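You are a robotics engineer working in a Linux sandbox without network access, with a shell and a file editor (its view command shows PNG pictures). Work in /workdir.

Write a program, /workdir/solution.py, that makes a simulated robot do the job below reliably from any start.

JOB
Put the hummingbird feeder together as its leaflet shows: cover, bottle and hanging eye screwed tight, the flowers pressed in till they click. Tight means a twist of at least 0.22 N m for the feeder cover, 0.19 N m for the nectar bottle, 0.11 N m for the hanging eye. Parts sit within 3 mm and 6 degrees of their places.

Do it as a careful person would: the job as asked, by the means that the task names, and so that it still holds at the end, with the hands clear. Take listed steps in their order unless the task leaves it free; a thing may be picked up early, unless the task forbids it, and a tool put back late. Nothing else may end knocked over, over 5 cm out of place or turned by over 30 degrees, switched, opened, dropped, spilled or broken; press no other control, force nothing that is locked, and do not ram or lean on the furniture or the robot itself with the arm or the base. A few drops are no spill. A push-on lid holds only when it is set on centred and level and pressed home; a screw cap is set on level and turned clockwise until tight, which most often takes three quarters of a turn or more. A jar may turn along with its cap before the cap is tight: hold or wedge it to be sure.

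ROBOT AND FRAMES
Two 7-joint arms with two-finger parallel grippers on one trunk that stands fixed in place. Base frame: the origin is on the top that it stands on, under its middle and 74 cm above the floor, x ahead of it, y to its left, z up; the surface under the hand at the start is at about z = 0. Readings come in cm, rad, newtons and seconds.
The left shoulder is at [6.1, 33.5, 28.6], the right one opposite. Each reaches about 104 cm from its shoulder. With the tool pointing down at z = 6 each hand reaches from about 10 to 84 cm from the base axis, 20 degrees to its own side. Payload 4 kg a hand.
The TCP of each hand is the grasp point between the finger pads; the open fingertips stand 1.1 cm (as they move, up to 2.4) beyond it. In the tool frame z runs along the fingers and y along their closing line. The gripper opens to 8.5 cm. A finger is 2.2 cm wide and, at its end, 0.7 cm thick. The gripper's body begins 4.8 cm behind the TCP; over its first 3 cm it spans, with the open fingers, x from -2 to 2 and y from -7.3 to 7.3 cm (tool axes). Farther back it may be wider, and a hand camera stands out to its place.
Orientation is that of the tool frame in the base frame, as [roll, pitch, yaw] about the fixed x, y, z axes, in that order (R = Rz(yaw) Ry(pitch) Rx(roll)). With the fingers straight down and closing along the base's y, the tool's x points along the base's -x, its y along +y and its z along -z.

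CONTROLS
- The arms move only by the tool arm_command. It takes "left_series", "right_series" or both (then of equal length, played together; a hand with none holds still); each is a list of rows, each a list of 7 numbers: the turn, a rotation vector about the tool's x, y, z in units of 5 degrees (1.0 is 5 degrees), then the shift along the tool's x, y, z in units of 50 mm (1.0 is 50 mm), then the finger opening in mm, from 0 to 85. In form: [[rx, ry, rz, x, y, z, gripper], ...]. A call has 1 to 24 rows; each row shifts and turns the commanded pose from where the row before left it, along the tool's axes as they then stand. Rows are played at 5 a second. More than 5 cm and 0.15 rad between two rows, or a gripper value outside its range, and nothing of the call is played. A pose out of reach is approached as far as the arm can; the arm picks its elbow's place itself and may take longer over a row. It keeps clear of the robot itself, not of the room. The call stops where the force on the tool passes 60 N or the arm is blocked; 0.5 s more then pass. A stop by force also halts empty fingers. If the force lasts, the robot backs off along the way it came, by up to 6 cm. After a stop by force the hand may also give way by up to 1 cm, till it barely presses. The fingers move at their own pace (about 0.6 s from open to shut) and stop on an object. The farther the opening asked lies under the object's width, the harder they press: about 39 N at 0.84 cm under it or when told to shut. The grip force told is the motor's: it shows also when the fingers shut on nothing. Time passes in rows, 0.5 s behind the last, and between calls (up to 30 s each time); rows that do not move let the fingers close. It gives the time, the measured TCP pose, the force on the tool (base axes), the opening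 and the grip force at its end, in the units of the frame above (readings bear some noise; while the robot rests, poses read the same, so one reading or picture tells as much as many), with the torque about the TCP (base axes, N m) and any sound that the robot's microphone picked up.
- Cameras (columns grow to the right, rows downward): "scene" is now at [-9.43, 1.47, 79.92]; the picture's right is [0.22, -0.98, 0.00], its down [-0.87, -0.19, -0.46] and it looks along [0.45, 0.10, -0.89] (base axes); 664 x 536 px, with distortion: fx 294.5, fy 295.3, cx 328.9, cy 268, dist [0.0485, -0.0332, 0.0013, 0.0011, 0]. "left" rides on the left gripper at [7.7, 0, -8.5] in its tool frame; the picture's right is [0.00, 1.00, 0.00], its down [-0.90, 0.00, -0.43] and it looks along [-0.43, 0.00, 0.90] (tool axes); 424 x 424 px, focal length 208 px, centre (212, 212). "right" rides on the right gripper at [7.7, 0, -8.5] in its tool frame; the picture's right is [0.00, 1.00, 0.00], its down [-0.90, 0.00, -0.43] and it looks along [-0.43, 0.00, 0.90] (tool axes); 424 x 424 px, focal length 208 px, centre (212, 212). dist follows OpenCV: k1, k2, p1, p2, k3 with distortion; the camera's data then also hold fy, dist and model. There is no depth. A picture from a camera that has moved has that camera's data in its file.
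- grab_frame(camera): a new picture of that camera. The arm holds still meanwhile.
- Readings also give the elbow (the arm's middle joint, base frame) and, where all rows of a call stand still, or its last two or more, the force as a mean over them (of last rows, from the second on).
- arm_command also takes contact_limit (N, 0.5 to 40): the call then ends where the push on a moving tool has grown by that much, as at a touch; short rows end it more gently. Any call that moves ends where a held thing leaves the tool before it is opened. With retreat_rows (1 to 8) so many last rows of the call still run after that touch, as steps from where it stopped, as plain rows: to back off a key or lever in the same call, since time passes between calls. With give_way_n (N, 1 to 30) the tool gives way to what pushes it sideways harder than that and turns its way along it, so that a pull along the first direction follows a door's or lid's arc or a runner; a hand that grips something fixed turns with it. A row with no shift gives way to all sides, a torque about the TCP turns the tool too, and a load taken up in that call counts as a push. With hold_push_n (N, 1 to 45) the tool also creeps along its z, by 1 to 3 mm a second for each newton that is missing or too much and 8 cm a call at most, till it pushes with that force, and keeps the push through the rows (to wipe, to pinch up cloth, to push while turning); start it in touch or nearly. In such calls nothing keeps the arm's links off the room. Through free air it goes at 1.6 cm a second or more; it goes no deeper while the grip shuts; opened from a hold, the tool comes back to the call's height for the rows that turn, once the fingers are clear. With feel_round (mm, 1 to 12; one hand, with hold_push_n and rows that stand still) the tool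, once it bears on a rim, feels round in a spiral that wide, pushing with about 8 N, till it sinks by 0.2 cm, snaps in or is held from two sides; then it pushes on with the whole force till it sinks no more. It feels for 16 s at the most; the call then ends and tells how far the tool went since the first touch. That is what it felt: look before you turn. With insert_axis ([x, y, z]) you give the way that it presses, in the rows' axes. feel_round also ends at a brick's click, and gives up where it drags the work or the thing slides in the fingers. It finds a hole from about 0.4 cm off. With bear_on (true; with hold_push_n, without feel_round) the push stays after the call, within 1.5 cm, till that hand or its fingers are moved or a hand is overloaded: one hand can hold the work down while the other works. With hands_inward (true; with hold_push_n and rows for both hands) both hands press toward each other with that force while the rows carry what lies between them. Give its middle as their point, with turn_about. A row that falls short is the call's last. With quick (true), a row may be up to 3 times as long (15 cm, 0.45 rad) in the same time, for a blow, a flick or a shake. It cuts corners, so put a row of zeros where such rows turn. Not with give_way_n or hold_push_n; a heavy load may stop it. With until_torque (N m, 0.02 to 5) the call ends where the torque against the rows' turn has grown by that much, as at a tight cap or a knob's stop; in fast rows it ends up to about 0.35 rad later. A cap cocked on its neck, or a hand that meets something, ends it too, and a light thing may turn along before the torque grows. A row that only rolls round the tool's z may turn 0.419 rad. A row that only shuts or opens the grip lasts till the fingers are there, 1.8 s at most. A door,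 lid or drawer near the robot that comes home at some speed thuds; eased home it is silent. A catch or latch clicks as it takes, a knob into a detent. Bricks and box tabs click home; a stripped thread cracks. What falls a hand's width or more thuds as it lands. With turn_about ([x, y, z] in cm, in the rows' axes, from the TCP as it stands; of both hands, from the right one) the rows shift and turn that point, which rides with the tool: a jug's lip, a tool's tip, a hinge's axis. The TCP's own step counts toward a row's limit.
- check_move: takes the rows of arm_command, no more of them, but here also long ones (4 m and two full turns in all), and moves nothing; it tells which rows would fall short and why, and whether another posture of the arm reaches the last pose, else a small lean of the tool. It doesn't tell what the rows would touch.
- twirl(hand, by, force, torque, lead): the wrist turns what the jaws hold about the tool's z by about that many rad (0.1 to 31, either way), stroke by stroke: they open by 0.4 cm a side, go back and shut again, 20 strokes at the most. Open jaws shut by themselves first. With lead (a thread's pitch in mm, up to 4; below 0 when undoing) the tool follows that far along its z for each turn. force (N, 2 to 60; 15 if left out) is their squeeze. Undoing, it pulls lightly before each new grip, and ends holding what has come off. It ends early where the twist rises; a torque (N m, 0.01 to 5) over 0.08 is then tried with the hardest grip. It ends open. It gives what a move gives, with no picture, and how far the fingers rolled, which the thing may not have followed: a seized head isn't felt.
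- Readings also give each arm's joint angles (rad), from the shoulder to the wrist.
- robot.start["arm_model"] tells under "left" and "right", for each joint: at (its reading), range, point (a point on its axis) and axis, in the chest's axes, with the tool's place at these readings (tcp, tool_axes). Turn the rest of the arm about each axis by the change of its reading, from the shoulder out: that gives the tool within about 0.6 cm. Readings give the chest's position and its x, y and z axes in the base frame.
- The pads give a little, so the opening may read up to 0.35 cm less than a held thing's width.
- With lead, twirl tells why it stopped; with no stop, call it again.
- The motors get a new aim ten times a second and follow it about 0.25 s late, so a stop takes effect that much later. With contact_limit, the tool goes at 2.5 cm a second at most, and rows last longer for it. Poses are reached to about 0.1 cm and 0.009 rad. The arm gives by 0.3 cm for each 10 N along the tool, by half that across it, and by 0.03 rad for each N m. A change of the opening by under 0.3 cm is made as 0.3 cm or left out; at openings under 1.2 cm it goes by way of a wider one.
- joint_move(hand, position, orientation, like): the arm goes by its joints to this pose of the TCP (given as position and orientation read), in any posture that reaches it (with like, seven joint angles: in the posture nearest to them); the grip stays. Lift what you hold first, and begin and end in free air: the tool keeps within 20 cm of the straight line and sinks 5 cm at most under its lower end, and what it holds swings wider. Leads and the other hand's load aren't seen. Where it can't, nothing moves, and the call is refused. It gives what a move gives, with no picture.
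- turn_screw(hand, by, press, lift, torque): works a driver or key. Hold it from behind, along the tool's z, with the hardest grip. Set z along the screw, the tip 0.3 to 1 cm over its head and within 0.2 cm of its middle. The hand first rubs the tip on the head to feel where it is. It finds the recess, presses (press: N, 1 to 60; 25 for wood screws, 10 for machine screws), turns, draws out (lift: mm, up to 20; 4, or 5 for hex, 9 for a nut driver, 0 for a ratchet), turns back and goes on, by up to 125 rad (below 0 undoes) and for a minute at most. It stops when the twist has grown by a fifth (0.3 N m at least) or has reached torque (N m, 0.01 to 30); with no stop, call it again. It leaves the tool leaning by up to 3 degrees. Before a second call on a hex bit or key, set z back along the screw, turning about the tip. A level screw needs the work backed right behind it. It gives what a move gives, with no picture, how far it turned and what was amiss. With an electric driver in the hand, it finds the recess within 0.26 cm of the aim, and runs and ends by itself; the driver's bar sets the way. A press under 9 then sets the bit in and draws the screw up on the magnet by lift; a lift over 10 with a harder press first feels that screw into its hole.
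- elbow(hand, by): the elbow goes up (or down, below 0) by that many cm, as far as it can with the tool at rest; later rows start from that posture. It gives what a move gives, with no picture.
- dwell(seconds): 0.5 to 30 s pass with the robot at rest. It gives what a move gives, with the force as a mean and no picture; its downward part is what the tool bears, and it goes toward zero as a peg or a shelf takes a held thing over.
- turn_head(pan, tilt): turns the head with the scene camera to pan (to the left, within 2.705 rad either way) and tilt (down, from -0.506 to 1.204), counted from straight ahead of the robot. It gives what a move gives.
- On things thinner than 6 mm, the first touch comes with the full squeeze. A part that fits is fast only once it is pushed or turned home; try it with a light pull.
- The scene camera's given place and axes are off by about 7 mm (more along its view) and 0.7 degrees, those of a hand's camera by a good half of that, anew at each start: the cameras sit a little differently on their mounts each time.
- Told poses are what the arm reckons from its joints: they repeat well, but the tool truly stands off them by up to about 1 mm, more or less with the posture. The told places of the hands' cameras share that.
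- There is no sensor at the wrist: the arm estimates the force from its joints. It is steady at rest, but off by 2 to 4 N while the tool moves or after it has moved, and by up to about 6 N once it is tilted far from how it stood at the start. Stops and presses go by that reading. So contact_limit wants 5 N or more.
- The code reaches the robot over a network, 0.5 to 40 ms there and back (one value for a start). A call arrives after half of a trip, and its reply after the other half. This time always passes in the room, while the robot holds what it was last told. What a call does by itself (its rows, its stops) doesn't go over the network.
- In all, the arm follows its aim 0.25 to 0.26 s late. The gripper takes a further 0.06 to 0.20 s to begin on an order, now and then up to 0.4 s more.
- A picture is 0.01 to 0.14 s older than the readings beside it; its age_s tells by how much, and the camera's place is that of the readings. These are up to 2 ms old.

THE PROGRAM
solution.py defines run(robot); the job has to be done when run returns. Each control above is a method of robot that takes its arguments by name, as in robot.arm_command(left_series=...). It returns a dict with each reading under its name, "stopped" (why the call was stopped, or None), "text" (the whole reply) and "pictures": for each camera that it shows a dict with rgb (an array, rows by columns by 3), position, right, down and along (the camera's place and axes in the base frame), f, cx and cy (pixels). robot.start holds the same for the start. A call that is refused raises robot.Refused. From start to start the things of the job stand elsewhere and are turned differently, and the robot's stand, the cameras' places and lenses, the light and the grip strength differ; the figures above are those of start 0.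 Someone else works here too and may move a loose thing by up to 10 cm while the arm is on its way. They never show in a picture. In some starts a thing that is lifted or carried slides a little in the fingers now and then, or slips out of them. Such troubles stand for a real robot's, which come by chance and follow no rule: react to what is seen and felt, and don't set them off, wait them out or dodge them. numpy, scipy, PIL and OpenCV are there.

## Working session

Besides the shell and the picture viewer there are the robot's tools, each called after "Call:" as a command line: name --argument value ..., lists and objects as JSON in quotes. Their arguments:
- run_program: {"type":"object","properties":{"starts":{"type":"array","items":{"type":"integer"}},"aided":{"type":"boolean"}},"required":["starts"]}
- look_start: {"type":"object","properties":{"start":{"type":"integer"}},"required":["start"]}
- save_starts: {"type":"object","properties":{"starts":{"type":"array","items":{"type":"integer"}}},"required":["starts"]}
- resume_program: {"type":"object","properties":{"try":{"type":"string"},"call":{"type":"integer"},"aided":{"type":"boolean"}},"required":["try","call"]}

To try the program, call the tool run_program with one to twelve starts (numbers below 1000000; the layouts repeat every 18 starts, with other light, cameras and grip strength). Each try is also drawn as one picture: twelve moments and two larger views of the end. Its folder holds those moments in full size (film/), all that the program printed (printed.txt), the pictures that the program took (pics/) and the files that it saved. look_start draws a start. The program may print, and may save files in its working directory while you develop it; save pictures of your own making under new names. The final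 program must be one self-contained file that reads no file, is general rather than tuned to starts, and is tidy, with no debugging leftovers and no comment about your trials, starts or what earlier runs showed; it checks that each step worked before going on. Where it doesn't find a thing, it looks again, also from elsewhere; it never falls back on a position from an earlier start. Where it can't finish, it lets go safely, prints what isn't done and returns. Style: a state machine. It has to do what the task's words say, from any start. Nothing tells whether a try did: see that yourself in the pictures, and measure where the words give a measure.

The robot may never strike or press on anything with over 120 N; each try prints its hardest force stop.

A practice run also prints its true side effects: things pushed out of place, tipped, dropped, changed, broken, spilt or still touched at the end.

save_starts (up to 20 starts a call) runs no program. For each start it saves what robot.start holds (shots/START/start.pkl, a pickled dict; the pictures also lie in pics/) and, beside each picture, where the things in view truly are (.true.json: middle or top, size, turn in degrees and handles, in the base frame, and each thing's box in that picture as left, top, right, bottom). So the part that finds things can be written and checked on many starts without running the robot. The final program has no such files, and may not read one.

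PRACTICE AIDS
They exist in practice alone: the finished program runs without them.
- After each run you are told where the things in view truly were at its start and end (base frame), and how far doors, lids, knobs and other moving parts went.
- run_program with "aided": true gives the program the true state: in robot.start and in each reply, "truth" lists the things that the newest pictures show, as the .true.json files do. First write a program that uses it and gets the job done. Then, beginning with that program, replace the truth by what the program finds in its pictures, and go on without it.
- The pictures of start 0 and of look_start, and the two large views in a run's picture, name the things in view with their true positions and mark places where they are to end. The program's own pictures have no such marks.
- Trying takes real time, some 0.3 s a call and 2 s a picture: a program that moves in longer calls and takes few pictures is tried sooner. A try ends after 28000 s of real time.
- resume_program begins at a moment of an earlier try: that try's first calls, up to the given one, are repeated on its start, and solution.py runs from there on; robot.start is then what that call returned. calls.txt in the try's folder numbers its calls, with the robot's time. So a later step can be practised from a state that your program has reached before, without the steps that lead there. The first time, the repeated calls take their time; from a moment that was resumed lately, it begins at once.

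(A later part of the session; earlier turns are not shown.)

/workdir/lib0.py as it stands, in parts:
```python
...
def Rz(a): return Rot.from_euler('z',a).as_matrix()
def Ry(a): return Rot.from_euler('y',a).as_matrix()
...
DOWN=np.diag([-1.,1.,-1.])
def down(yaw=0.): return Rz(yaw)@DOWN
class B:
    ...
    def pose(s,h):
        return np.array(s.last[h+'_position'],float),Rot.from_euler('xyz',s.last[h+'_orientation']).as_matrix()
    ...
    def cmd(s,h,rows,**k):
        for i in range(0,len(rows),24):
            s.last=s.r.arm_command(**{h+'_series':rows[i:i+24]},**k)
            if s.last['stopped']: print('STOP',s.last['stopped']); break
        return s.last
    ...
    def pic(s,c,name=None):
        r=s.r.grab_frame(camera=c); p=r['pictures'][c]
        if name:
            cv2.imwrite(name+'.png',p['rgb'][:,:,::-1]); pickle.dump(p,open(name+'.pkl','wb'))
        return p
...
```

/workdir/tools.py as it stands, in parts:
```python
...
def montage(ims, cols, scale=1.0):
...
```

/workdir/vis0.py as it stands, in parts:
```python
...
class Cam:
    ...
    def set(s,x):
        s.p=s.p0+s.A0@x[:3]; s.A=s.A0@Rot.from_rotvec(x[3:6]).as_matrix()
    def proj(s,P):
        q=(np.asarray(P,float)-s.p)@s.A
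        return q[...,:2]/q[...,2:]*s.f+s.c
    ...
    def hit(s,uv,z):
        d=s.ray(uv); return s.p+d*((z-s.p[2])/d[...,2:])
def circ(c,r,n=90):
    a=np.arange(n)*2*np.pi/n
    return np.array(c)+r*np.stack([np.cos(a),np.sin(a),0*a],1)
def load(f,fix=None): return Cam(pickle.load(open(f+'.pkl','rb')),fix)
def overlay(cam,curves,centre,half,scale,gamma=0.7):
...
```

View /workdir/tmp/a.png

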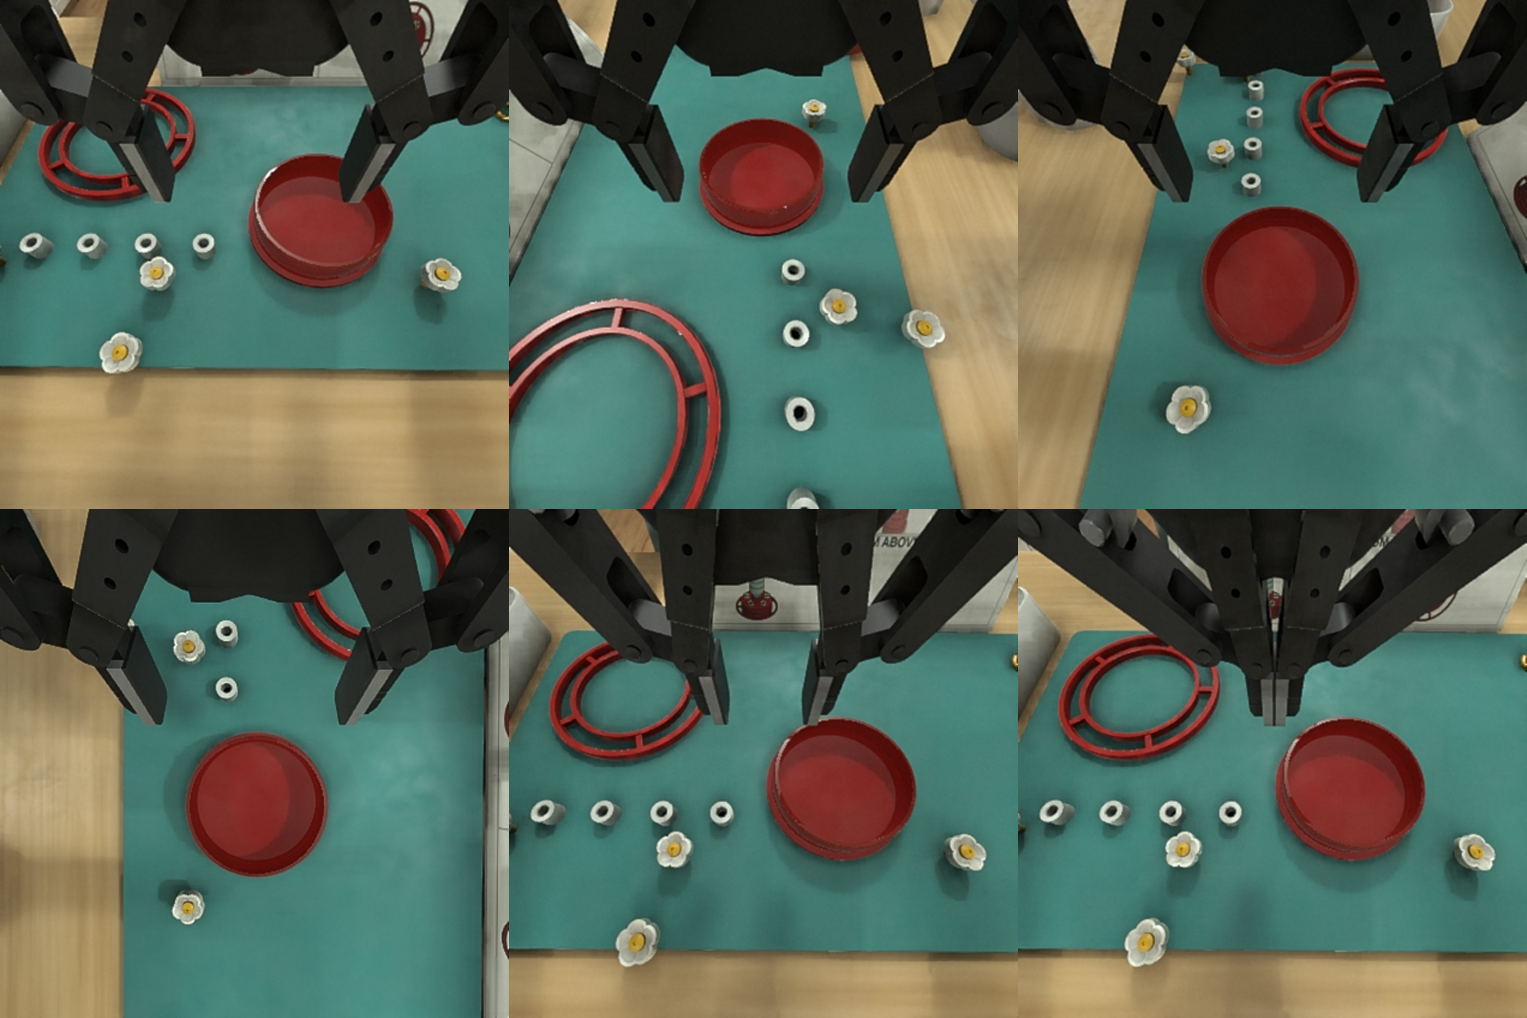

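```bash
cd /workdir; cat > t1.py <<'E'
from vis0 import *; from tools import montage
import sys
np.set_printoptions(precision=3,suppress=True,linewidth=150)
def annulus(cam,P):
    """centre of the sleeve top by fitting its outer and inner edge"""
    g=cam.rgb.astype(float).min(2)
    # coarse: correlation in the plane
    s=np.arange(-1.2,1.21,0.06); X,Y=np.meshgrid(s,s,indexing='ij')
    s2=np.arange(-2.4,2.41,0.06); X2,Y2=np.meshgrid(s2,s2,indexing='ij')
    uv=cam.proj(np.stack([P[0]+X2,P[1]+Y2,P[2]+0*X2],-1))
    c=cam.proj(P)
    if c.min()<18 or c.max()>406: return None
    patch=map_coordinates(g,[uv[...,1],uv[...,0]],order=3,mode='nearest').astype(np.float32)
    r=np.hypot(X,Y); T=(np.clip((0.8-r)/0.1+.5,0,1)*np.clip((r-0.36)/0.1+.5,0,1)).astype(np.float32)
    m=cv2.matchTemplate(patch,T,cv2.TM_CCOEFF_NORMED); i,j=np.unravel_index(m.argmax(),m.shape)
    if m.max()<0.75 or min(i,j)<1 or max(i,j)>=m.shape[0]-1: return None
    di=(m[i-1,j]-m[i+1,j])/(2*(m[i-1,j]-2*m[i,j]+m[i+1,j])); dj=(m[i,j-1]-m[i,j+1])/(2*(m[i,j-1]-2*m[i,j]+m[i,j+1]))
    return cam.proj([P[0]-1.2+(i+di)*0.06,P[1]-1.2+(j+dj)*0.06,P[2]])
c=load('runs/005_start4/calL0')
for u in [(204,243),(147,243),(91,243),(33,243)]: print(c.hit([423-u[0]/1.2,423-u[1]/1.2],2.5))
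for H in 'LR':
    cams=[load(f'runs/005_start4/cal{H}{k}') for k in range(11)]
    pts=np.array([[29.1,18.7+4.8*k,2.5] for k in range(5)])
    x=np.zeros(6)
    for it in range(3):
        obs=[(i,j,annulus(c,P)) for i,c in enumerate(cams) for j,P in enumerate(pts)]; obs=[o for o in obs if o[2] is not None]
        def res(v):
            for c in cams: c.set(v[:6])
            P=v[6:].reshape(-1,3)
            return np.concatenate([cams[i].proj(P[j])-uv for i,j,uv in obs]+[v[:3]/0.4*.5,v[3:6]/0.007*.5,(P-pts).ravel()*.01])
        r=least_squares(res,np.r_[x,pts.ravel()],loss='soft_l1',f_scale=0.7); x=r.x[:6]; pts=r.x[6:].reshape(-1,3); e=res(r.x)[:2*len(obs)].reshape(-1,2)
    print(H,len(obs),x,np.sqrt((e**2).mean())); print(pts)
    for i in range(11): print(i,[ (j,np.round(e[k],1).tolist()) for k,(a,j,_) in enumerate(obs) if a==i])
    np.save(f'tmp/fix4{H}.npy',x)
E
python3 t1.py
```

```text
[29.129 18.02   2.5  ]
[29.13  22.713  2.5  ]
[29.132 27.329  2.5  ]
[29.134 32.114  2.5  ]
L 30 [ 0.056 -0.395 -0.661  0.006  0.008 -0.002] 0.1617915020109521
[[28.784 18.507  2.176]
 [28.79  23.474  2.196]
 [28.808 28.423  2.186]
 [28.829 33.367  2.2  ]
 [29.1   37.9    2.5  ]]
0 [(0, [0.3, -0.0]), (1, [0.1, 0.1]), (2, [-0.0, 0.2])]
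1 [(0, [0.1, 0.2]), (1, [-0.1, 0.2]), (2, [-0.0, 0.1]), (3, [-0.1, 0.1])]
2 [(0, [-0.0, 0.1]), (1, [-0.2, -0.2]), (2, [-0.3, -0.1]), (3, [-0.1, -0.2])]
3 [(0, [-0.3, 0.1]), (1, [-0.1, -0.0]), (2, [-0.2, -0.3])]
4 [(0, [0.2, 0.1]), (1, [0.1, -0.1]), (2, [0.0, -0.1]), (3, [0.0, -0.1])]
5 [(2, [0.3, 0.2])]
6 [(1, [0.1, 0.0]), (2, [-0.1, -0.1])]
7 [(1, [0.1, 0.1]), (2, [0.1, 0.2]), (3, [0.0, 0.3])]
8 [(0, [-0.2, -0.1])]
9 [(0, [0.3, -0.1]), (1, [0.2, 0.0]), (2, [0.4, -0.2])]
10 [(0, [-0.1, 0.1]), (1, [-0.2, -0.1])]
R 16 [-0.157  0.235 -0.171  0.002 -0.     0.001] 0.16959068847048878
[[28.684 18.454  2.201]
 [28.695 23.384  2.243]
 [28.716 28.286  2.245]
 [28.739 33.233  2.261]
 [29.1   37.9    2.5  ]]
0 []
1 []
2 [(0, [-0.0, 0.0])]
3 [(0, [0.1, 0.3]), (2, [0.0, 0.0])]
4 []
5 [(0, [0.1, -0.4]), (1, [0.1, -0.1]), (2, [0.1, -0.2])]
6 [(0, [-0.0, -0.1]), (2, [-0.1, 0.1])]
7 [(0, [-0.4, 0.2])]
8 [(1, [0.2, -0.1])]
9 [(0, [-0.3, 0.1]), (1, [-0.2, 0.2]), (2, [-0.1, 0.0])]
10 [(0, [0.1, -0.2]), (1, [0.2, -0.0]), (2, [0.1, 0.0])]
```

```bash
cd /workdir; cat >> t1.py <<'E'
print('=====')
for H in 'LR':
    cams=[load(f'runs/005_start4/cal{H}{k}',np.load(f'tmp/fix4{H}.npy')) for k in range(11)]
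    if H=='L': cams+=[load(f'runs/004_start4/{n}{k}',np.load(f'tmp/fix4{H}.npy')) for n in ['ring','basin','flower'] for k in range(3)]
    pts=np.array([[28.8,18.5+4.95*k,2.2] for k in range(5)])
    obs=[(i,j,annulus(c,P)) for i,c in enumerate(cams) for j,P in enumerate(pts)]; obs=[o for o in obs if o[2] is not None]
    for wf,wk,wc in((1e4,1e4,1e4),(1,1e4,1e4),(1e4,1,1e4),(1,1,1e4),(1,1,.01)):
        def pr(c,P,v):
            q=(P-c.p)@c.A; q=q[:2]/q[2]; return q*(1+v[6]+v[7]*(q@q))*c.f+c.c+v[8:10]
        def res(v):
            for c in cams: c.set(v[:6])
            P=v[10:].reshape(-1,3)
            return np.concatenate([pr(cams[i],P[j],v)-uv for i,j,uv in obs]+[v[:3]/0.4*.2,v[3:6]/0.007*.2,v[6:10]*[wf,wk,wc,wc],(P-pts).ravel()*.01])
        r=least_squares(res,np.r_[np.zeros(10),pts.ravel()],loss='soft_l1',f_scale=0.7); e=res(r.x)[:2*len(obs)].reshape(-1,2)
        print(H,len(obs),r.x[:10],np.sqrt((e**2).mean()).round(3),r.x[10:13],r.x[19:22])
E
python3 t1.py | sed -n '/=====/,$p'
```

```text
=====
L 4 [ 0.095  0.143  0.105  0.005  0.007 -0.001  0.     0.    -0.    -0.   ] 0.055 [28.8 18.5  2.2] [28.8  33.35  2.2 ]
L 4 [ 0.199  0.008  0.006  0.     0.002 -0.     0.06   0.    -0.    -0.   ] 0.003 [28.8 18.5  2.2] [28.8  33.35  2.2 ]
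L 4 [ 0.198  0.014  0.013  0.     0.002 -0.     0.     0.082 -0.    -0.   ] 0.006 [28.8 18.5  2.2] [28.8  33.35  2.2 ]
L 4 [ 0.202  0.007  0.005  0.     0.002 -0.     0.044  0.026 -0.    -0.   ] 0.002 [28.8 18.5  2.2] [28.8  33.35  2.2 ]
L 4 [-0.004  0.001  0.002  0.     0.    -0.     0.019  0.013 -2.275  0.441] 0.001 [28.8 18.5  2.2] [28.8  33.35  2.2 ]
R 3 [-0.223  0.197 -0.015 -0.001 -0.001 -0.     0.    -0.     0.    -0.   ] 0.032 [28.8 18.5  2.2] [28.8  33.35  2.2 ]
R 3 [-0.238  0.141 -0.006 -0.001 -0.001  0.     0.018  0.    -0.    -0.   ] 0.035 [28.8 18.5  2.2] [28.8  33.35  2.2 ]
R 3 [-0.244  0.143 -0.007 -0.001 -0.001  0.     0.    -0.014  0.    -0.   ] 0.034 [28.8 18.5  2.2] [28.8  33.35  2.2 ]
R 3 [-0.238  0.141 -0.006 -0.001 -0.001  0.     0.019  0.001 -0.    -0.   ] 0.035 [28.8 18.5  2.2] [28.8  33.35  2.2 ]
R 3 [-0.175  0.059 -0.003 -0.    -0.001 -0.    -0.006  0.02   1.062 -5.794] 0.022 [28.8 18.5  2.2] [28.8  33.35  2.2 ]
```

```bash
cd /workdir; cat > t2.py <<'E'
from vis0 import *; from tools import montage
x=np.load('tmp/fix4L.npy'); print(x)
ims=[]
for k in (0,1,3,9):
    c=load(f'runs/005_start4/calL{k}',x)
    ims.append(overlay(c,[circ([28.8,18.5+4.95*j,2.2],0.8,24) for j in range(2)]+[circ([28.8,18.5+4.95*j,0.9],0.8,24) for j in range(2)],[28.8,21,2],45,5))
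cv2.imwrite('tmp/a.png',montage(ims,4))
E
python3 t2.py
```

```text
[ 0.0561049  -0.39466877 -0.66055472  0.00592204  0.00766464 -0.00153074]
```

View /workdir/tmp/a.png

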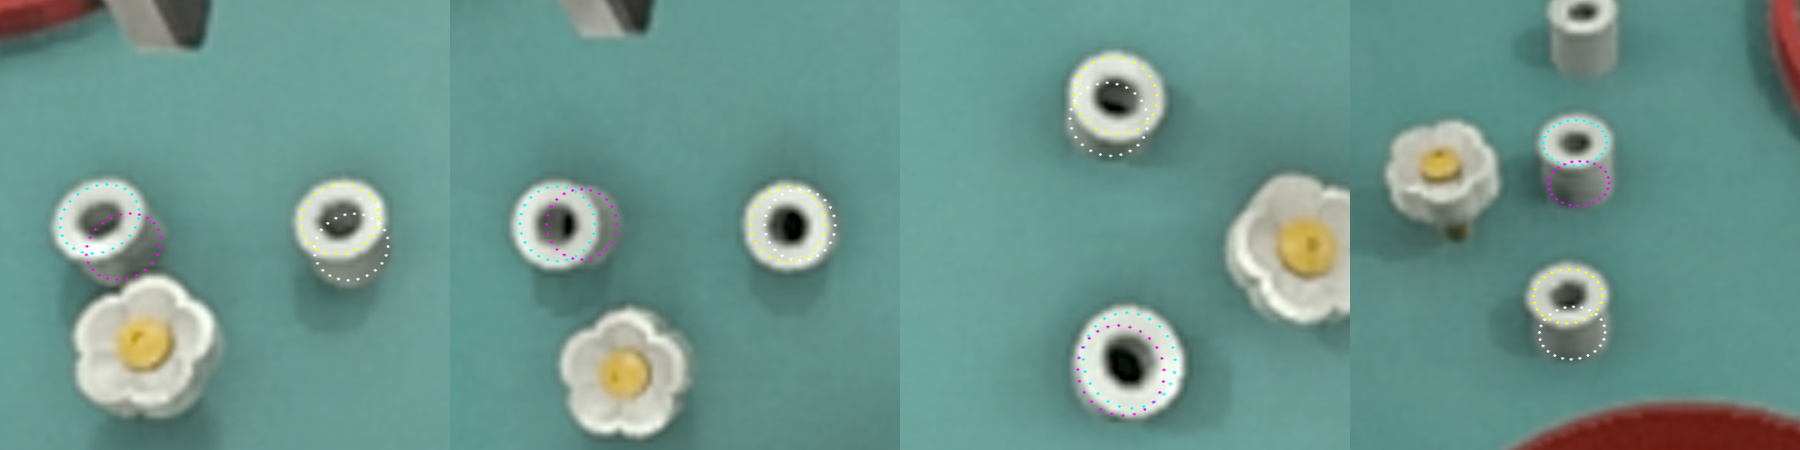

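```bash
cd /workdir; sed -i 's/(0.8-r)/(0.92-r)/; s/(r-0.36)/(r-0.42)/; s/m.max()<0.75/m.max()<0.72/' t1.py; python3 t1.py | grep -v '^[0-9]'
```

```text
[29.129 18.02   2.5  ]
[29.13  22.713  2.5  ]
[29.132 27.329  2.5  ]
[29.134 32.114  2.5  ]
L 38 [ 0.045 -0.386 -0.703  0.006  0.008 -0.004] 0.13935738579475646
[[28.764 18.511  2.198]
 [28.767 23.484  2.198]
 [28.775 28.44   2.199]
 [28.783 33.387  2.221]
 [28.673 38.213  2.505]]
R 34 [-0.01   0.246 -0.169  0.002 -0.007  0.004] 0.17286355327934988
[[28.711 18.452  2.23 ]
 [28.745 23.384  2.249]
 [28.778 28.294  2.267]
 [28.816 33.175  2.303]
 [29.1   37.9    2.5  ]]
=====
L 70 [ 0.025 -0.385 -0.865  0.007  0.009 -0.004 -0.    -0.    -0.    -0.   ] 0.155 [28.75  18.544  2.202] [28.751 33.526  2.229]
L 70 [ 0.025 -0.385 -0.864  0.007  0.009 -0.004 -0.    -0.    -0.    -0.   ] 0.155 [28.75  18.544  2.203] [28.751 33.525  2.23 ]
L 70 [ 0.025 -0.385 -0.863  0.007  0.009 -0.004 -0.    -0.    -0.    -0.   ] 0.155 [28.75  18.543  2.202] [28.751 33.526  2.23 ]
L 70 [ 0.026 -0.385 -0.862  0.007  0.009 -0.004 -0.    -0.    -0.    -0.   ] 0.155 [28.75  18.543  2.202] [28.751 33.526  2.23 ]
L 70 [ 0.008 -0.394 -0.864  0.008  0.008 -0.004 -0.     0.001 -0.421 -0.144] 0.148 [28.749 18.545  2.204] [28.75  33.523  2.218]
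R 34 [ 0.015  0.233 -0.327  0.002 -0.007  0.008  0.     0.    -0.    -0.   ] 0.168 [28.714 18.492  2.234] [28.879 33.33   2.293]
R 34 [ 0.005  0.226 -0.338  0.001 -0.007  0.006  0.004  0.    -0.    -0.   ] 0.167 [28.713 18.474  2.224] [28.851 33.291  2.258]
R 34 [ 0.014  0.233 -0.344  0.002 -0.007  0.008  0.     0.001 -0.    -0.   ] 0.168 [28.713 18.495  2.236] [28.88  33.325  2.298]
R 34 [-0.01   0.218 -0.451  0.001 -0.006  0.005  0.007  0.008 -0.     0.   ] 0.164 [28.707 18.479  2.227] [28.839 33.23   2.259]
R 34 [-0.049  0.212 -0.514 -0.    -0.01   0.005  0.007 -0.003 -1.106  0.383] 0.151 [28.691 18.497  2.213] [28.807 33.407  2.251]
```

```bash
cd /workdir; cat > t2.py <<'E'
from vis0 import *; from tools import montage
np.set_printoptions(precision=3,suppress=True,linewidth=150)
L=np.array([0.025,-0.385,-0.865,0.007,0.009,-0.004]); Rr=np.array([0.015,0.233,-0.45,0.002,-0.007,0.007])
def radial(cam,c,z,rs):
    a=np.arange(360)*np.pi/180
    P=np.stack([c[0]+rs[:,None]*np.cos(a),c[1]+rs[:,None]*np.sin(a),z+0*rs[:,None]*a],-1); uv=cam.proj(P)
    return np.stack([map_coordinates(cam.rgb[...,k].astype(float),[uv[...,1],uv[...,0]],order=3) for k in range(3)],-1)
ims=[]
b=np.array([31.28,8.55,0])
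for n in ['basin0','basin2']:
    c=load('runs/004_start4/'+n,L)
    ims.append(overlay(c,[circ(b+[0,0,4.25],5.8),circ(b+[0,0,4.25],5.55),circ(b+[0,0,0.85],6.3),circ(b+[0,0,1.35],6.3)],b+[0,0,2.5],70,4.5))
b=np.array([42.38,29.55,0])
for n in ['ring0','ring1']:
    c=load('runs/004_start4/'+n,L)
    ims.append(overlay(c,[circ(b+[0,0,1.85],8.5),circ(b+[0,0,1.85],7.8),circ(b+[0,0,1.85],6.55),circ(b+[0,0,1.85],5.9)],b+[0,0,1.5],80,4))
b=np.array([20.5,-21.5,0])
for n in ['cover0','cover2']:
    c=load('runs/004_start4/'+n,Rr)
    ims.append(overlay(c,[circ(b+[0,0,2.3],6.25),circ(b+[0,0,4.3],2.05,40),circ(b+[0,0,4.3],1.6,40),circ(b+[0,0,2.3],4.3),circ(b+[0,0,.9],6.25)],b+[0,0,2.5],70,4.5))
cv2.imwrite('tmp/a.png',montage(ims,3))
E
python3 t2.py
```

```text
(no output)
```

View /workdir/tmp/a.png

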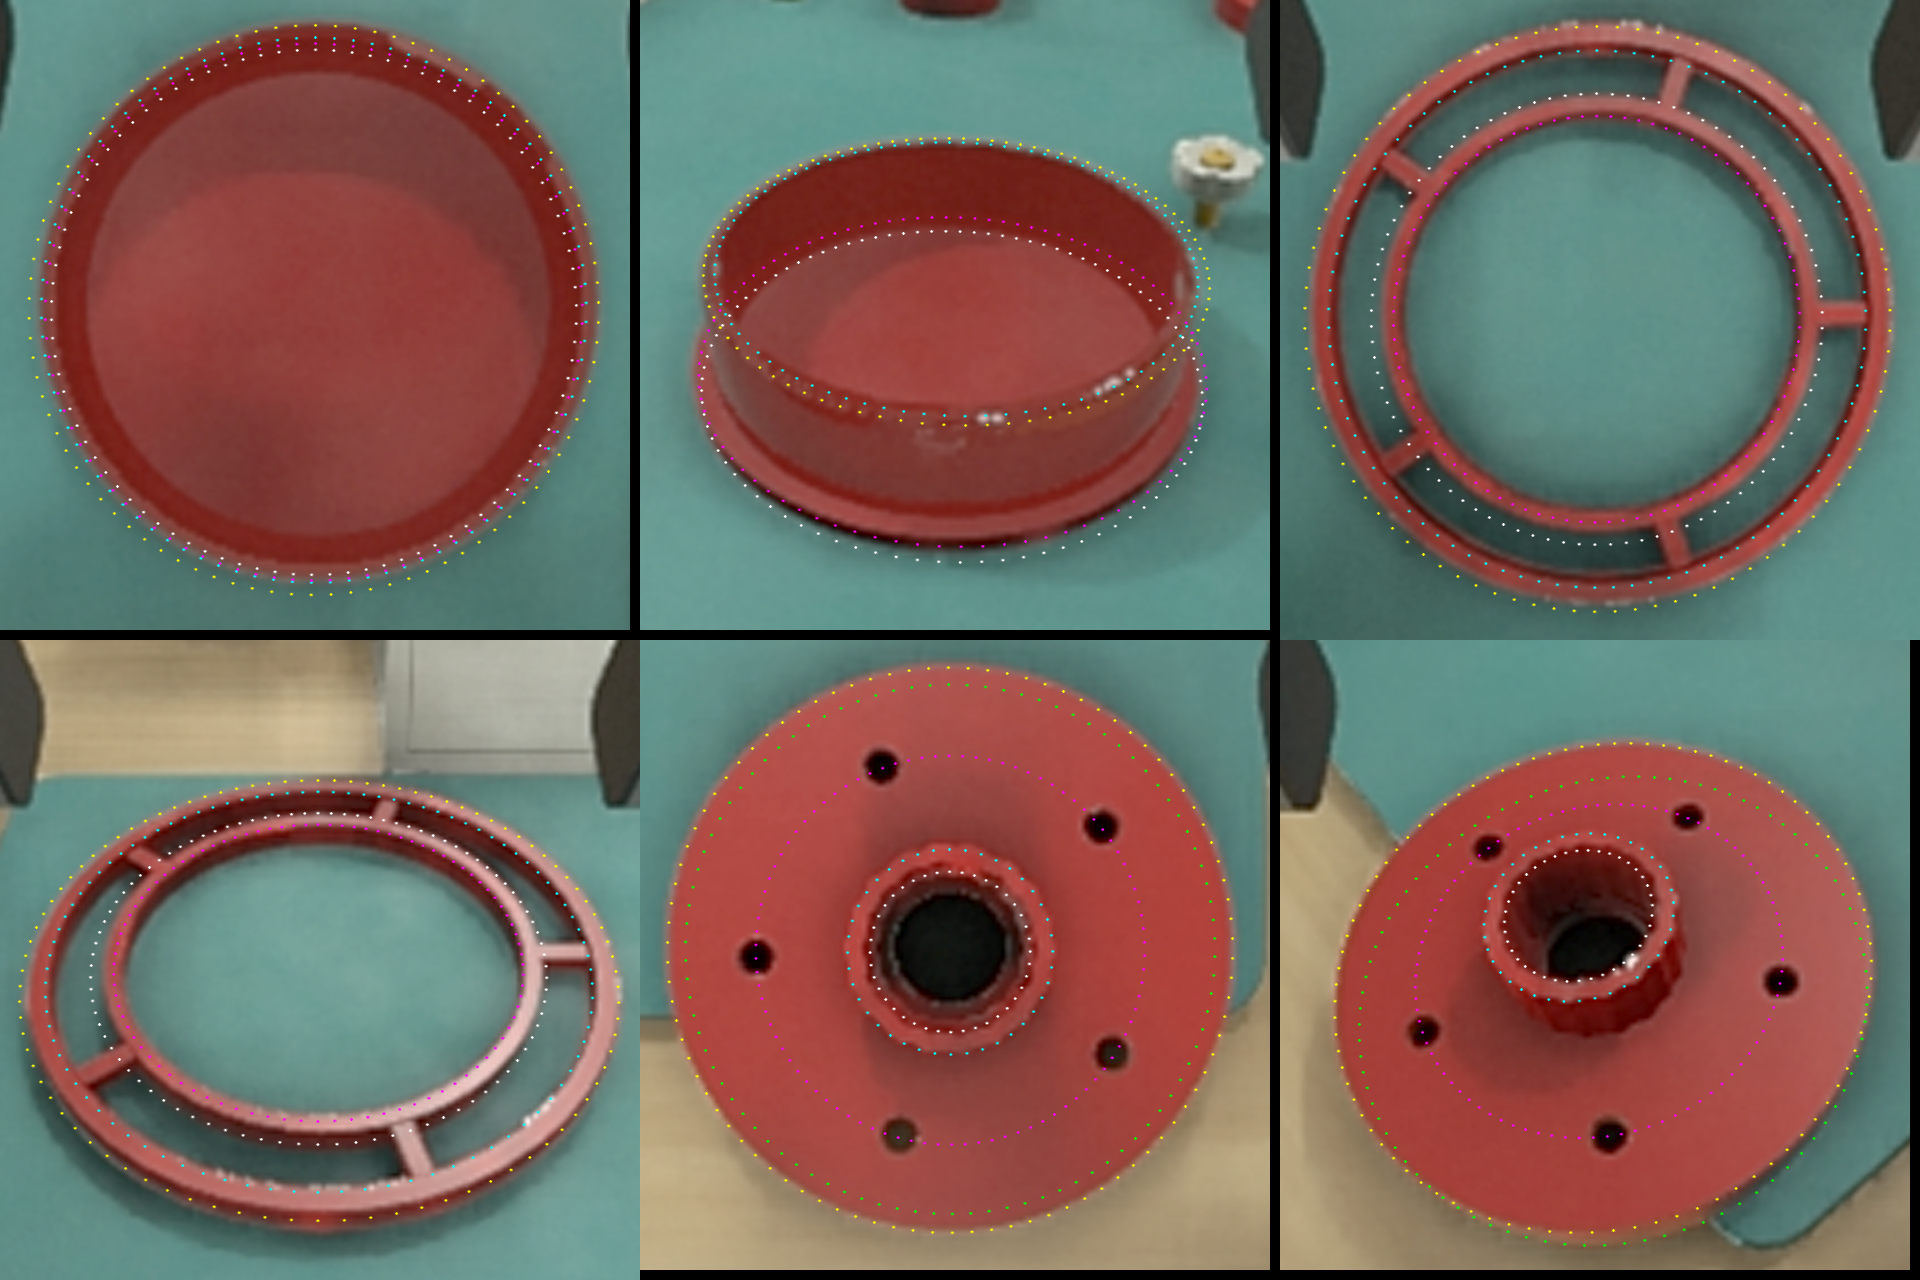

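```bash
cd /workdir
cat > kin0.py <<'E'
class Chain:
    def __init__(s,model,origin,axes):
        C=np.array(axes,float).T; o=np.array(origin,float)
        s.q0=np.array(model['at']); s.lo,s.hi=np.array(model['range']).T
        s.pt=np.array(model['point'])@C.T+o; s.ax=np.array(model['axis'])@C.T
        s.ax/=np.linalg.norm(s.ax,axis=1,keepdims=True)
        s.tcp=C@np.array(model['tcp'])+o; s.R=C@np.array(model['tool_axes']).T
        s.K=np.array([np.cross(np.eye(3),a) for a in s.ax])
    def fk(s,q):
        q=np.atleast_2d(q); n=len(q); R=np.tile(np.eye(3),(n,1,1)); t=np.zeros((n,3)); P=np.empty((n,7,3)); A=np.empty((n,7,3))
        for j in range(7):
            P[:,j]=R@s.pt[j]+t; A[:,j]=R@s.ax[j]; d=(q[:,j]-s.q0[j])[:,None,None]
            R=R@(np.eye(3)+np.sin(d)*s.K[j]+(1-np.cos(d))*(s.K[j]@s.K[j])); t=P[:,j]-R@s.pt[j]
        return R@s.tcp+t,R@s.R,P,A
    def ik(s,p,R,q,rest=None,steps=60):
        p=np.atleast_2d(p); R=np.reshape(R,(-1,3,3)); q=np.broadcast_to(q,(len(p),7)).astype(float).copy()
        for k in range(steps):
            p1,R1,P,A=s.fk(q)
            e=np.concatenate([(p-p1)/30,Rot.from_matrix(R@R1.transpose(0,2,1)).as_rotvec()],1)
            J=np.concatenate([np.cross(A,p1[:,None]-P)/30,A],2).transpose(0,2,1)
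            Jp=J.transpose(0,2,1)@np.linalg.inv(J@J.transpose(0,2,1)+2e-3*np.eye(6))
            pull=np.zeros_like(q)
            if k<steps-8:
                pull[:,2]=-0.3*q[:,2]
                pull+=0.6*(np.clip(s.lo+0.35-q,0,None)-np.clip(q-s.hi+0.35,0,None))
            d=(Jp@(e-(J@pull[...,None])[...,0])[...,None])[...,0]+pull
            d*=np.minimum(1,0.4/(np.abs(d).max(1,keepdims=True)+1e-9)); q+=d
            q[:,::2]=(q[:,::2]+np.pi)%(2*np.pi)-np.pi; q[:,1::2]=np.clip(q[:,1::2],s.lo[1::2],s.hi[1::2])
        p1,R1,_,_=s.fk(q)
        err=np.linalg.norm(p-p1,axis=1)+30*Rot.from_matrix(R@R1.transpose(0,2,1)).magnitude()
        return q,err
E
cat lib0.py kin0.py > solution.py; cat >> solution.py <<'E'
def run(robot):
    b=B(robot); st=robot.start
    C={h:Chain(st['arm_model'][h],st['chest position'],st['chest axes']) for h in('left','right')}
    def jm(h,p,R):
        az=np.arctan2(p[1]-C[h].pt[0][1],p[0]-6)*np.sign(C[h].ax[0][2])
        q,e=C[h].ik(p,R,[az,0.6,0,1.7,0,0.9,0]); t=b.last['t']; q0=np.array(b.last[h+'_joint angles'])
        try:
            b.last=robot.joint_move(hand=h,position=[float(v) for v in p],orientation=Rot.from_matrix(R).as_euler('xyz').tolist(),like=q[0].tolist())
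        except robot.Refused as ex: print('refused',ex); return
        print(h,p,'ik',np.round(q[0],2),np.round(e,2),'got',b.last[h+'_joint angles'],b.pose(h)[0],b.last[h+'_orientation'],'dt',round(b.last['t']-t,1),'dq',np.abs(q[0]-q0).max().round(2),b.last['stopped'])
        print('   fk err',np.round(C[h].fk(b.last[h+'_joint angles'])[0][0]-b.pose(h)[0],2))
    def keep(n):
        b.pic('right',n); pickle.dump({k_:v for k_,v in b.last.items() if k_!='pictures'},open(f'{n}_r.pkl','wb'))
    jm('left',[36,20,20],down(0))
    print(b.last['text'])
    jm('right',[36,-2,34],Rz(np.pi/2)@Ry(-1.15)@DOWN)
    keep('g0')
    jm('left',[36,20,20],down(np.pi/2)); keep('g1')
    for g in (55,25,0):
        b.cmd('left',[[0,0,0,0,0,0,g]]); keep(f'g1_{g}')
    keep('g2'); jm('left',[36,20,20],down(0)); keep('g3')
    jm('left',[36,20,20],down(-np.pi/2)); keep('g4')
    jm('right',[40,-30,30],down(0)); jm('left',[40,45,30],down(0))
    for p in ([12.2,25.8,3],[13.3,30.5,3],[14.2,37.1,3]):
      for h in('left','right'):
        for tilt in (0,.3,.6,.8):
            az=np.arctan2(33-p[1],6-p[0]); out=[]
            for side in (0,np.pi):
                R=Rz(az)@Ry(-tilt)@down(side)
                p0,R0=b.pose(h); r=robot.check_move(**{h+'_series':[[*(np.degrees(Rot.from_matrix(R0.T@R).as_rotvec())/5).tolist(),*(R0.T@(np.array(p)-p0)/5).tolist(),35]]})
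                out.append(r['text'][:230])
            print(p,h,tilt,out)
E
```

```text
(no output)
```

Call:
run_program --starts '[4]'

```text
start 4: the program ran to its end; ended at 59 s after 66 calls; force stops 0; side effects: none; picture: runs/006_start4/film.png
truly, at the start (base frame, cm): perch ring middle [42.5, 29.5, 1.4], turned -90.0 degrees; ant moat middle [38.9, -17.2, 2.0], turned -90.0 degrees; feeder cover middle [20.6, -21.5, 2.6], turned -33.0 degrees; feeding flower middle [19.8, 23.3, 2.1], turned 99.0 degrees; feeding flower middle [25.6, -0.3, 2.1], turned 0.0 degrees; feeding flower middle [27.3, 36.7, 2.1], turned 55.0 degrees; feeding flower middle [25.6, 21.8, 2.1], turned -58.0 degrees; feeding flower middle [19.5, 38.3, 2.1], turned -89.0 degrees; nectar bottle middle [47.4, -24.0, 9.3], turned -90.0 degrees; hanging eye middle [47.6, -16.2, 1.6], turned -124.0 degrees; folded teal t-shirt middle [44.0, -41.3, 3.1], turned -89.0 degrees; nectar basin middle [31.4, 8.5, 2.6], turned -90.0 degrees; folded blue t-shirt middle [43.8, -41.0, 1.0], turned -91.0 degrees; teal board middle [35.9, 6.0, 1.3], turned -90.0 degrees; hummingbird feeder leaflet middle [63.3, 6.0, 13.3], turned -90.0 degrees; wooden tray middle [24.0, -38.0, 1.6], turned -90.0 degrees
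truly, at the end (base frame, cm): perch ring middle [42.5, 29.5, 1.4], turned -90.0 degrees; ant moat middle [38.9, -17.2, 2.0], turned -90.0 degrees; feeder cover middle [20.6, -21.5, 2.6], turned -33.0 degrees; feeding flower middle [19.8, 23.3, 2.1], turned 99.0 degrees; feeding flower middle [25.6, -0.3, 2.1], turned 0.0 degrees; feeding flower middle [27.3, 36.7, 2.1], turned 55.0 degrees; feeding flower middle [25.6, 21.8, 2.1], turned -58.0 degrees; feeding flower middle [19.5, 38.3, 2.1], turned -89.0 degrees; nectar bottle middle [47.4, -24.0, 9.3], turned -90.0 degrees; hanging eye middle [47.6, -16.2, 1.6], turned -124.0 degrees; orange t-shirt middle [41.9, 53.2, 3.8], its own corners (two of the hem, then the upper outer ends) [[40.4, 51.2, 0.5], [41.2, 56.3, 0.6], [38.4, 61.6, 0.5], [47.0, 48.6, 0.5]], the middle of its top edge [41.5, 55.8, 7.4], 18% lying open; folded teal t-shirt middle [44.0, -41.3, 3.1], turned -89.0 degrees; wash basket middle [36.9, 54.0, 2.8], turned -90.0 degrees; folded blue t-shirt middle [43.8, -41.0, 1.0], turned -91.0 degrees; dryer ball middle [24.7, 49.5, 3.2], turned -90.0 degrees; wooden tray middle [24.0, -38.0, 1.6], turned -90.0 degrees
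t the shoulder); short by 13.3 cm and 0.925 rad; no clear posture reaches the last pose from here; it does with the tool turned by [-0.227, 0.471, 0.0] rad about ', 'left hand would fall short: row 1 (row 1: joint 4, 7 at its end (1 is at the shoulder); short by 13.8 cm and 0.175 rad; no clear posture reaches the last pose from here)']
[14.2, 37.1, 3] left 0.3 ['left hand would fall short: row 1 (row 1: joint 4 at its end (1 is at the shoulder); short by 5.9 cm and 0.401 rad; no clear posture reaches the last pose from here; it does with the tool turned by [-0.244, 0.087, 0.052] rad about', 'left hand would fall short: row 1 (row 1: joint 4, 7 at its end (1 is at the shoulder); short by 8.0 cm and 0.122 rad; no clear posture reaches the last pose from here; it does with the tool turned by [-0.122, 0.227, 0.0] rad abou']
[14.2, 37.1, 3] left 0.6 ['every row is in reach', 'every row is in reach']
[14.2, 37.1, 3] left 0.8 ['every row is in reach', 'every row is in reach']
[14.2, 37.1, 3] right 0 ["right hand would fall short: row 1 (row 1: the arm would meet the robot's body; short by 11.3 cm and 0.401 rad; no clear posture reaches the last pose from here)", 'right hand would fall short: row 1 (row 1: the arm would meet the other arm; short by 11.4 cm and 0.07 rad; no clear posture reaches the last pose from here)']
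[14.2, 37.1, 3] right 0.3 ['right hand would fall short: row 1 (row 1: joint 4 at its end (1 is at the shoulder); short by 3.3 cm and 0.105 rad; no clear posture reaches the last pose from here; it does with the tool turned by [0.454, 0.227, -0.157] rad abou', "right hand would fall short: row 1 (row 1: the arm would meet the robot's body; short by 7.4 cm and 0.052 rad; no clear posture reaches the last pose from here)"]
[14.2, 37.1, 3] right 0.6 ['right hand would fall short: row 1 (row 1: joint 6 at its end (1 is at the shoulder); short by 13.2 cm and 0.471 rad; no clear posture reaches the last pose from here)', 'right hand would fall short: row 1 (row 1: joint 4 at its end (1 is at the shoulder); short by 8.7 cm and 0.087 rad; no clear posture reaches the last pose from here)']
[14.2, 37.1, 3] right 0.8 ['right hand would fall short: row 1 (row 1: joint 6 at its end (1 is at the shoulder); short by 20.9 cm and 0.733 rad; no clear posture reaches the last pose from here)', 'right hand would fall short: row 1 (row 1: joint 4, 6 at its end (1 is at the shoulder); short by 12.1 cm and 0.157 rad; no clear posture reaches the last pose from here)']
```

```bash
cd /workdir; grep -v '^\[1[234]' runs/006*/printed.txt | cut -c1-260 | grep -v '^right_\|^chest\|^head'
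```

```text
left [36, 20, 20] ik [ 0.39  0.18 -0.02  2.04  0.    0.92  2.73] [0.] got [0.375, 0.187, -0.033, 2.033, 0.007, 0.925, 2.73] [36.01 20.01 20.  ] [3.142, -0.004, -3.141] dt 4.5 dq 1.47 None
   fk err [ 0.02 -0.03 -0.01]
t: 4.5
left_position: [36.01, 20.01, 20.0]
left_orientation: [3.142, -0.004, -3.141]
left_ft_force: [0.1, 0.9, -1.1]
left_wrist_torque: [-0.11, 0.09, -0.03]
left_finger_gap: 8.53
left_grip_force: 0.1
left_joint angles: [0.375, 0.187, -0.033, 2.033, 0.007, 0.925, 2.73]
left_elbow: [13.41, 30.7, 69.9]
right [36, -2, 34] ik [ 0.09  0.21 -0.    2.19 -1.34  1.21 -0.81] [0.] got [0.075, 0.208, -0.017, 2.182, -1.328, 1.203, -0.817] [36.05 -2.01 34.05] [3.14, 1.145, -1.573] dt 10.0 dq 3.24 None
   fk err [-0.09 -0.03 -0.  ]
left [36, 20, 20] ik [ 0.4   0.18 -0.    2.04  0.    0.92  1.17] [0.] got [0.436, 0.182, 0.035, 2.039, -0.003, 0.922, 1.175] [35.99 20.02 20.01] [-3.14, 0.003, -1.574] dt 5.3 dq 1.56 None
   fk err [-0.02  0.04 -0.02]
left [36, 20, 20] ik [ 0.39  0.18 -0.02  2.04  0.    0.92  2.73] [0.] got [0.34, 0.185, -0.075, 2.037, 0.016, 0.922, 2.716] [35.98 20.02 20.  ] [3.141, 0.0, -3.138] dt 5.3 dq 1.56 None
   fk err [-0.09 -0.03 -0.02]
left [36, 20, 20] ik [ 0.4   0.18  0.    2.04  0.    0.92 -1.97] [0.] got [0.443, 0.182, 0.044, 2.04, -0.009, 0.92, -1.963] [35.98 19.98 19.98] [3.14, 0.0, 1.567] dt 14.3 dq 4.69 None
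   fk err [-0.01  0.   -0.02]
right [40, -30, 30] ik [ 0.01  0.1  -0.09  1.78  0.01  1.26  3.05] [0.] got [-0.059, 0.106, -0.159, 1.772, 0.017, 1.265, 3.033] [ 40.02 -29.97  30.03] [-3.141, -0.002, 3.138] dt 11.9 dq 3.86 None
   fk err [ 0.02 -0.05  0.02]
left [40, 45, 30] ik [-0.32  0.14  0.03  1.73 -0.    1.27 -2.79] [0.] got [-0.318, 0.14, 0.031, 1.73, -0.007, 1.269, -2.794] [39.98 45.01 30.02] [-3.14, 0.004, -3.138] dt 3.1 dq 0.83 None
   fk err [ 0.01 -0.07  0.01]
```

```bash
cd /workdir; grep '^\[1[234]' runs/006*/printed.txt | grep left | sed 's/hand would fall short: row 1 (row 1://g; s/(1 is at the shoulder)//g' | cut -c1-250; cat > t2.py <<'E'
from vis0 import *; from tools import montage
Rr=np.array([0.015,0.233,-0.45,0.002,-0.007,0.007])
ims=[]
for n,plane in (('g0','xy'),('g1','y'),('g1_55','y'),('g1_25','y'),('g1_0','y'),('g3','x')):
    c=load('runs/006_start4/'+n,Rr); r=pickle.load(open('runs/006_start4/'+n+'_r.pkl','rb'))
    p=np.array(r['left_position']); R=Rot.from_euler('xyz',r['left_orientation']).as_matrix()
    if n=='g0': ims.append(c.rgb[::-1,::-1,::-1]); continue
    s=22.; U,V=np.meshgrid(np.arange(-12*s,12*s)/s,np.arange(-22*s,4*s)/s)
    P=np.stack([0*U,U,V],-1) if plane=='y' else np.stack([U,0*U,V],-1)
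    uv=c.proj(P@R.T+p).astype(np.float32); im=cv2.remap(c.rgb[:,:,::-1],uv[...,0],uv[...,1],cv2.INTER_CUBIC)
    im=(255*(im/255.)**0.55).astype(np.uint8)
    for a in range(-12,12,2): cv2.line(im,(int((a+12)*s),0),(int((a+12)*s),2000),(0,255,255) if a==0 else (0,160,0),1)
    for a in range(-22,4,2): cv2.line(im,(0,int((a+22)*s)),(2000,int((a+22)*s)),(0,255,255) if a==0 else (0,160,0),1)
    ims.append(im)
cv2.imwrite('tmp/a.png',montage(ims,3))
E
python3 t2.py
```

```text
[12.2, 25.8, 3] left 0 ['left  joint 4 at its end ; short by 18.8 cm and 0.995 rad; no clear posture reaches the last pose from here; it does with the tool turned by [0.401, 0.332, 0.0] rad about t', 'left  joint 4 at its end ; short by 17.6 cm and 0
[12.2, 25.8, 3] left 0.3 ["left  the arm would meet the robot's body; short by 17.4 cm and 0.908 rad; no clear posture reaches the last pose from here; it does with the tool turned by [0.017, 0.262, 0.052] rad about the b", 'left  joint 4, 7 at its e
[12.2, 25.8, 3] left 0.6 ["left  the arm would meet the robot's body; short by 17.6 cm and 0.942 rad; another posture of the arm reaches the last pose)", 'every row is in reach']
[12.2, 25.8, 3] left 0.8 ["left  the arm would meet the robot's body; short by 17.7 cm and 0.96 rad; another posture of the arm reaches the last pose)", 'every row is in reach']
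[13.3, 30.5, 3] left 0 ['left  joint 4 at its end ; short by 17.0 cm and 1.169 rad; no clear posture reaches the last pose from here)', 'left  joint 4 at its end ; short by 15.7 cm and 0.122 rad; no clear posture reaches the last pose from here)']
[13.3, 30.5, 3] left 0.3 ["left  the arm would meet the robot's body; short by 16.1 cm and 1.117 rad; no clear posture reaches the last pose from here; it does with the tool turned by [0.087, 0.244, 0.0] rad about the bas", 'left  joint 4, 7 at its e
[13.3, 30.5, 3] left 0.6 ["left  the arm would meet the robot's body; short by 15.0 cm and 1.047 rad; another posture of the arm reaches the last pose)", "left  the arm would meet the robot's body; short by 1.8 cm and 0.035 rad; no clear posture reac
[13.3, 30.5, 3] left 0.8 ['left  joint 6, 7 at its end ; short by 14.7 cm and 1.03 rad; another posture of the arm reaches the last pose)', 'every row is in reach']
[14.2, 37.1, 3] left 0 ['left  joint 4 at its end ; short by 13.3 cm and 0.925 rad; no clear posture reaches the last pose from here; it does with the tool turned by [-0.227, 0.471, 0.0] rad about ', 'left  joint 4, 7 at its end ; short by 13.8 cm an
[14.2, 37.1, 3] left 0.3 ['left  joint 4 at its end ; short by 5.9 cm and 0.401 rad; no clear posture reaches the last pose from here; it does with the tool turned by [-0.244, 0.087, 0.052] rad about', 'left  joint 4, 7 at its end ; short by 8.0 cm a
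[14.2, 37.1, 3] left 0.6 ['every row is in reach', 'every row is in reach']
[14.2, 37.1, 3] left 0.8 ['every row is in reach', 'every row is in reach']
```

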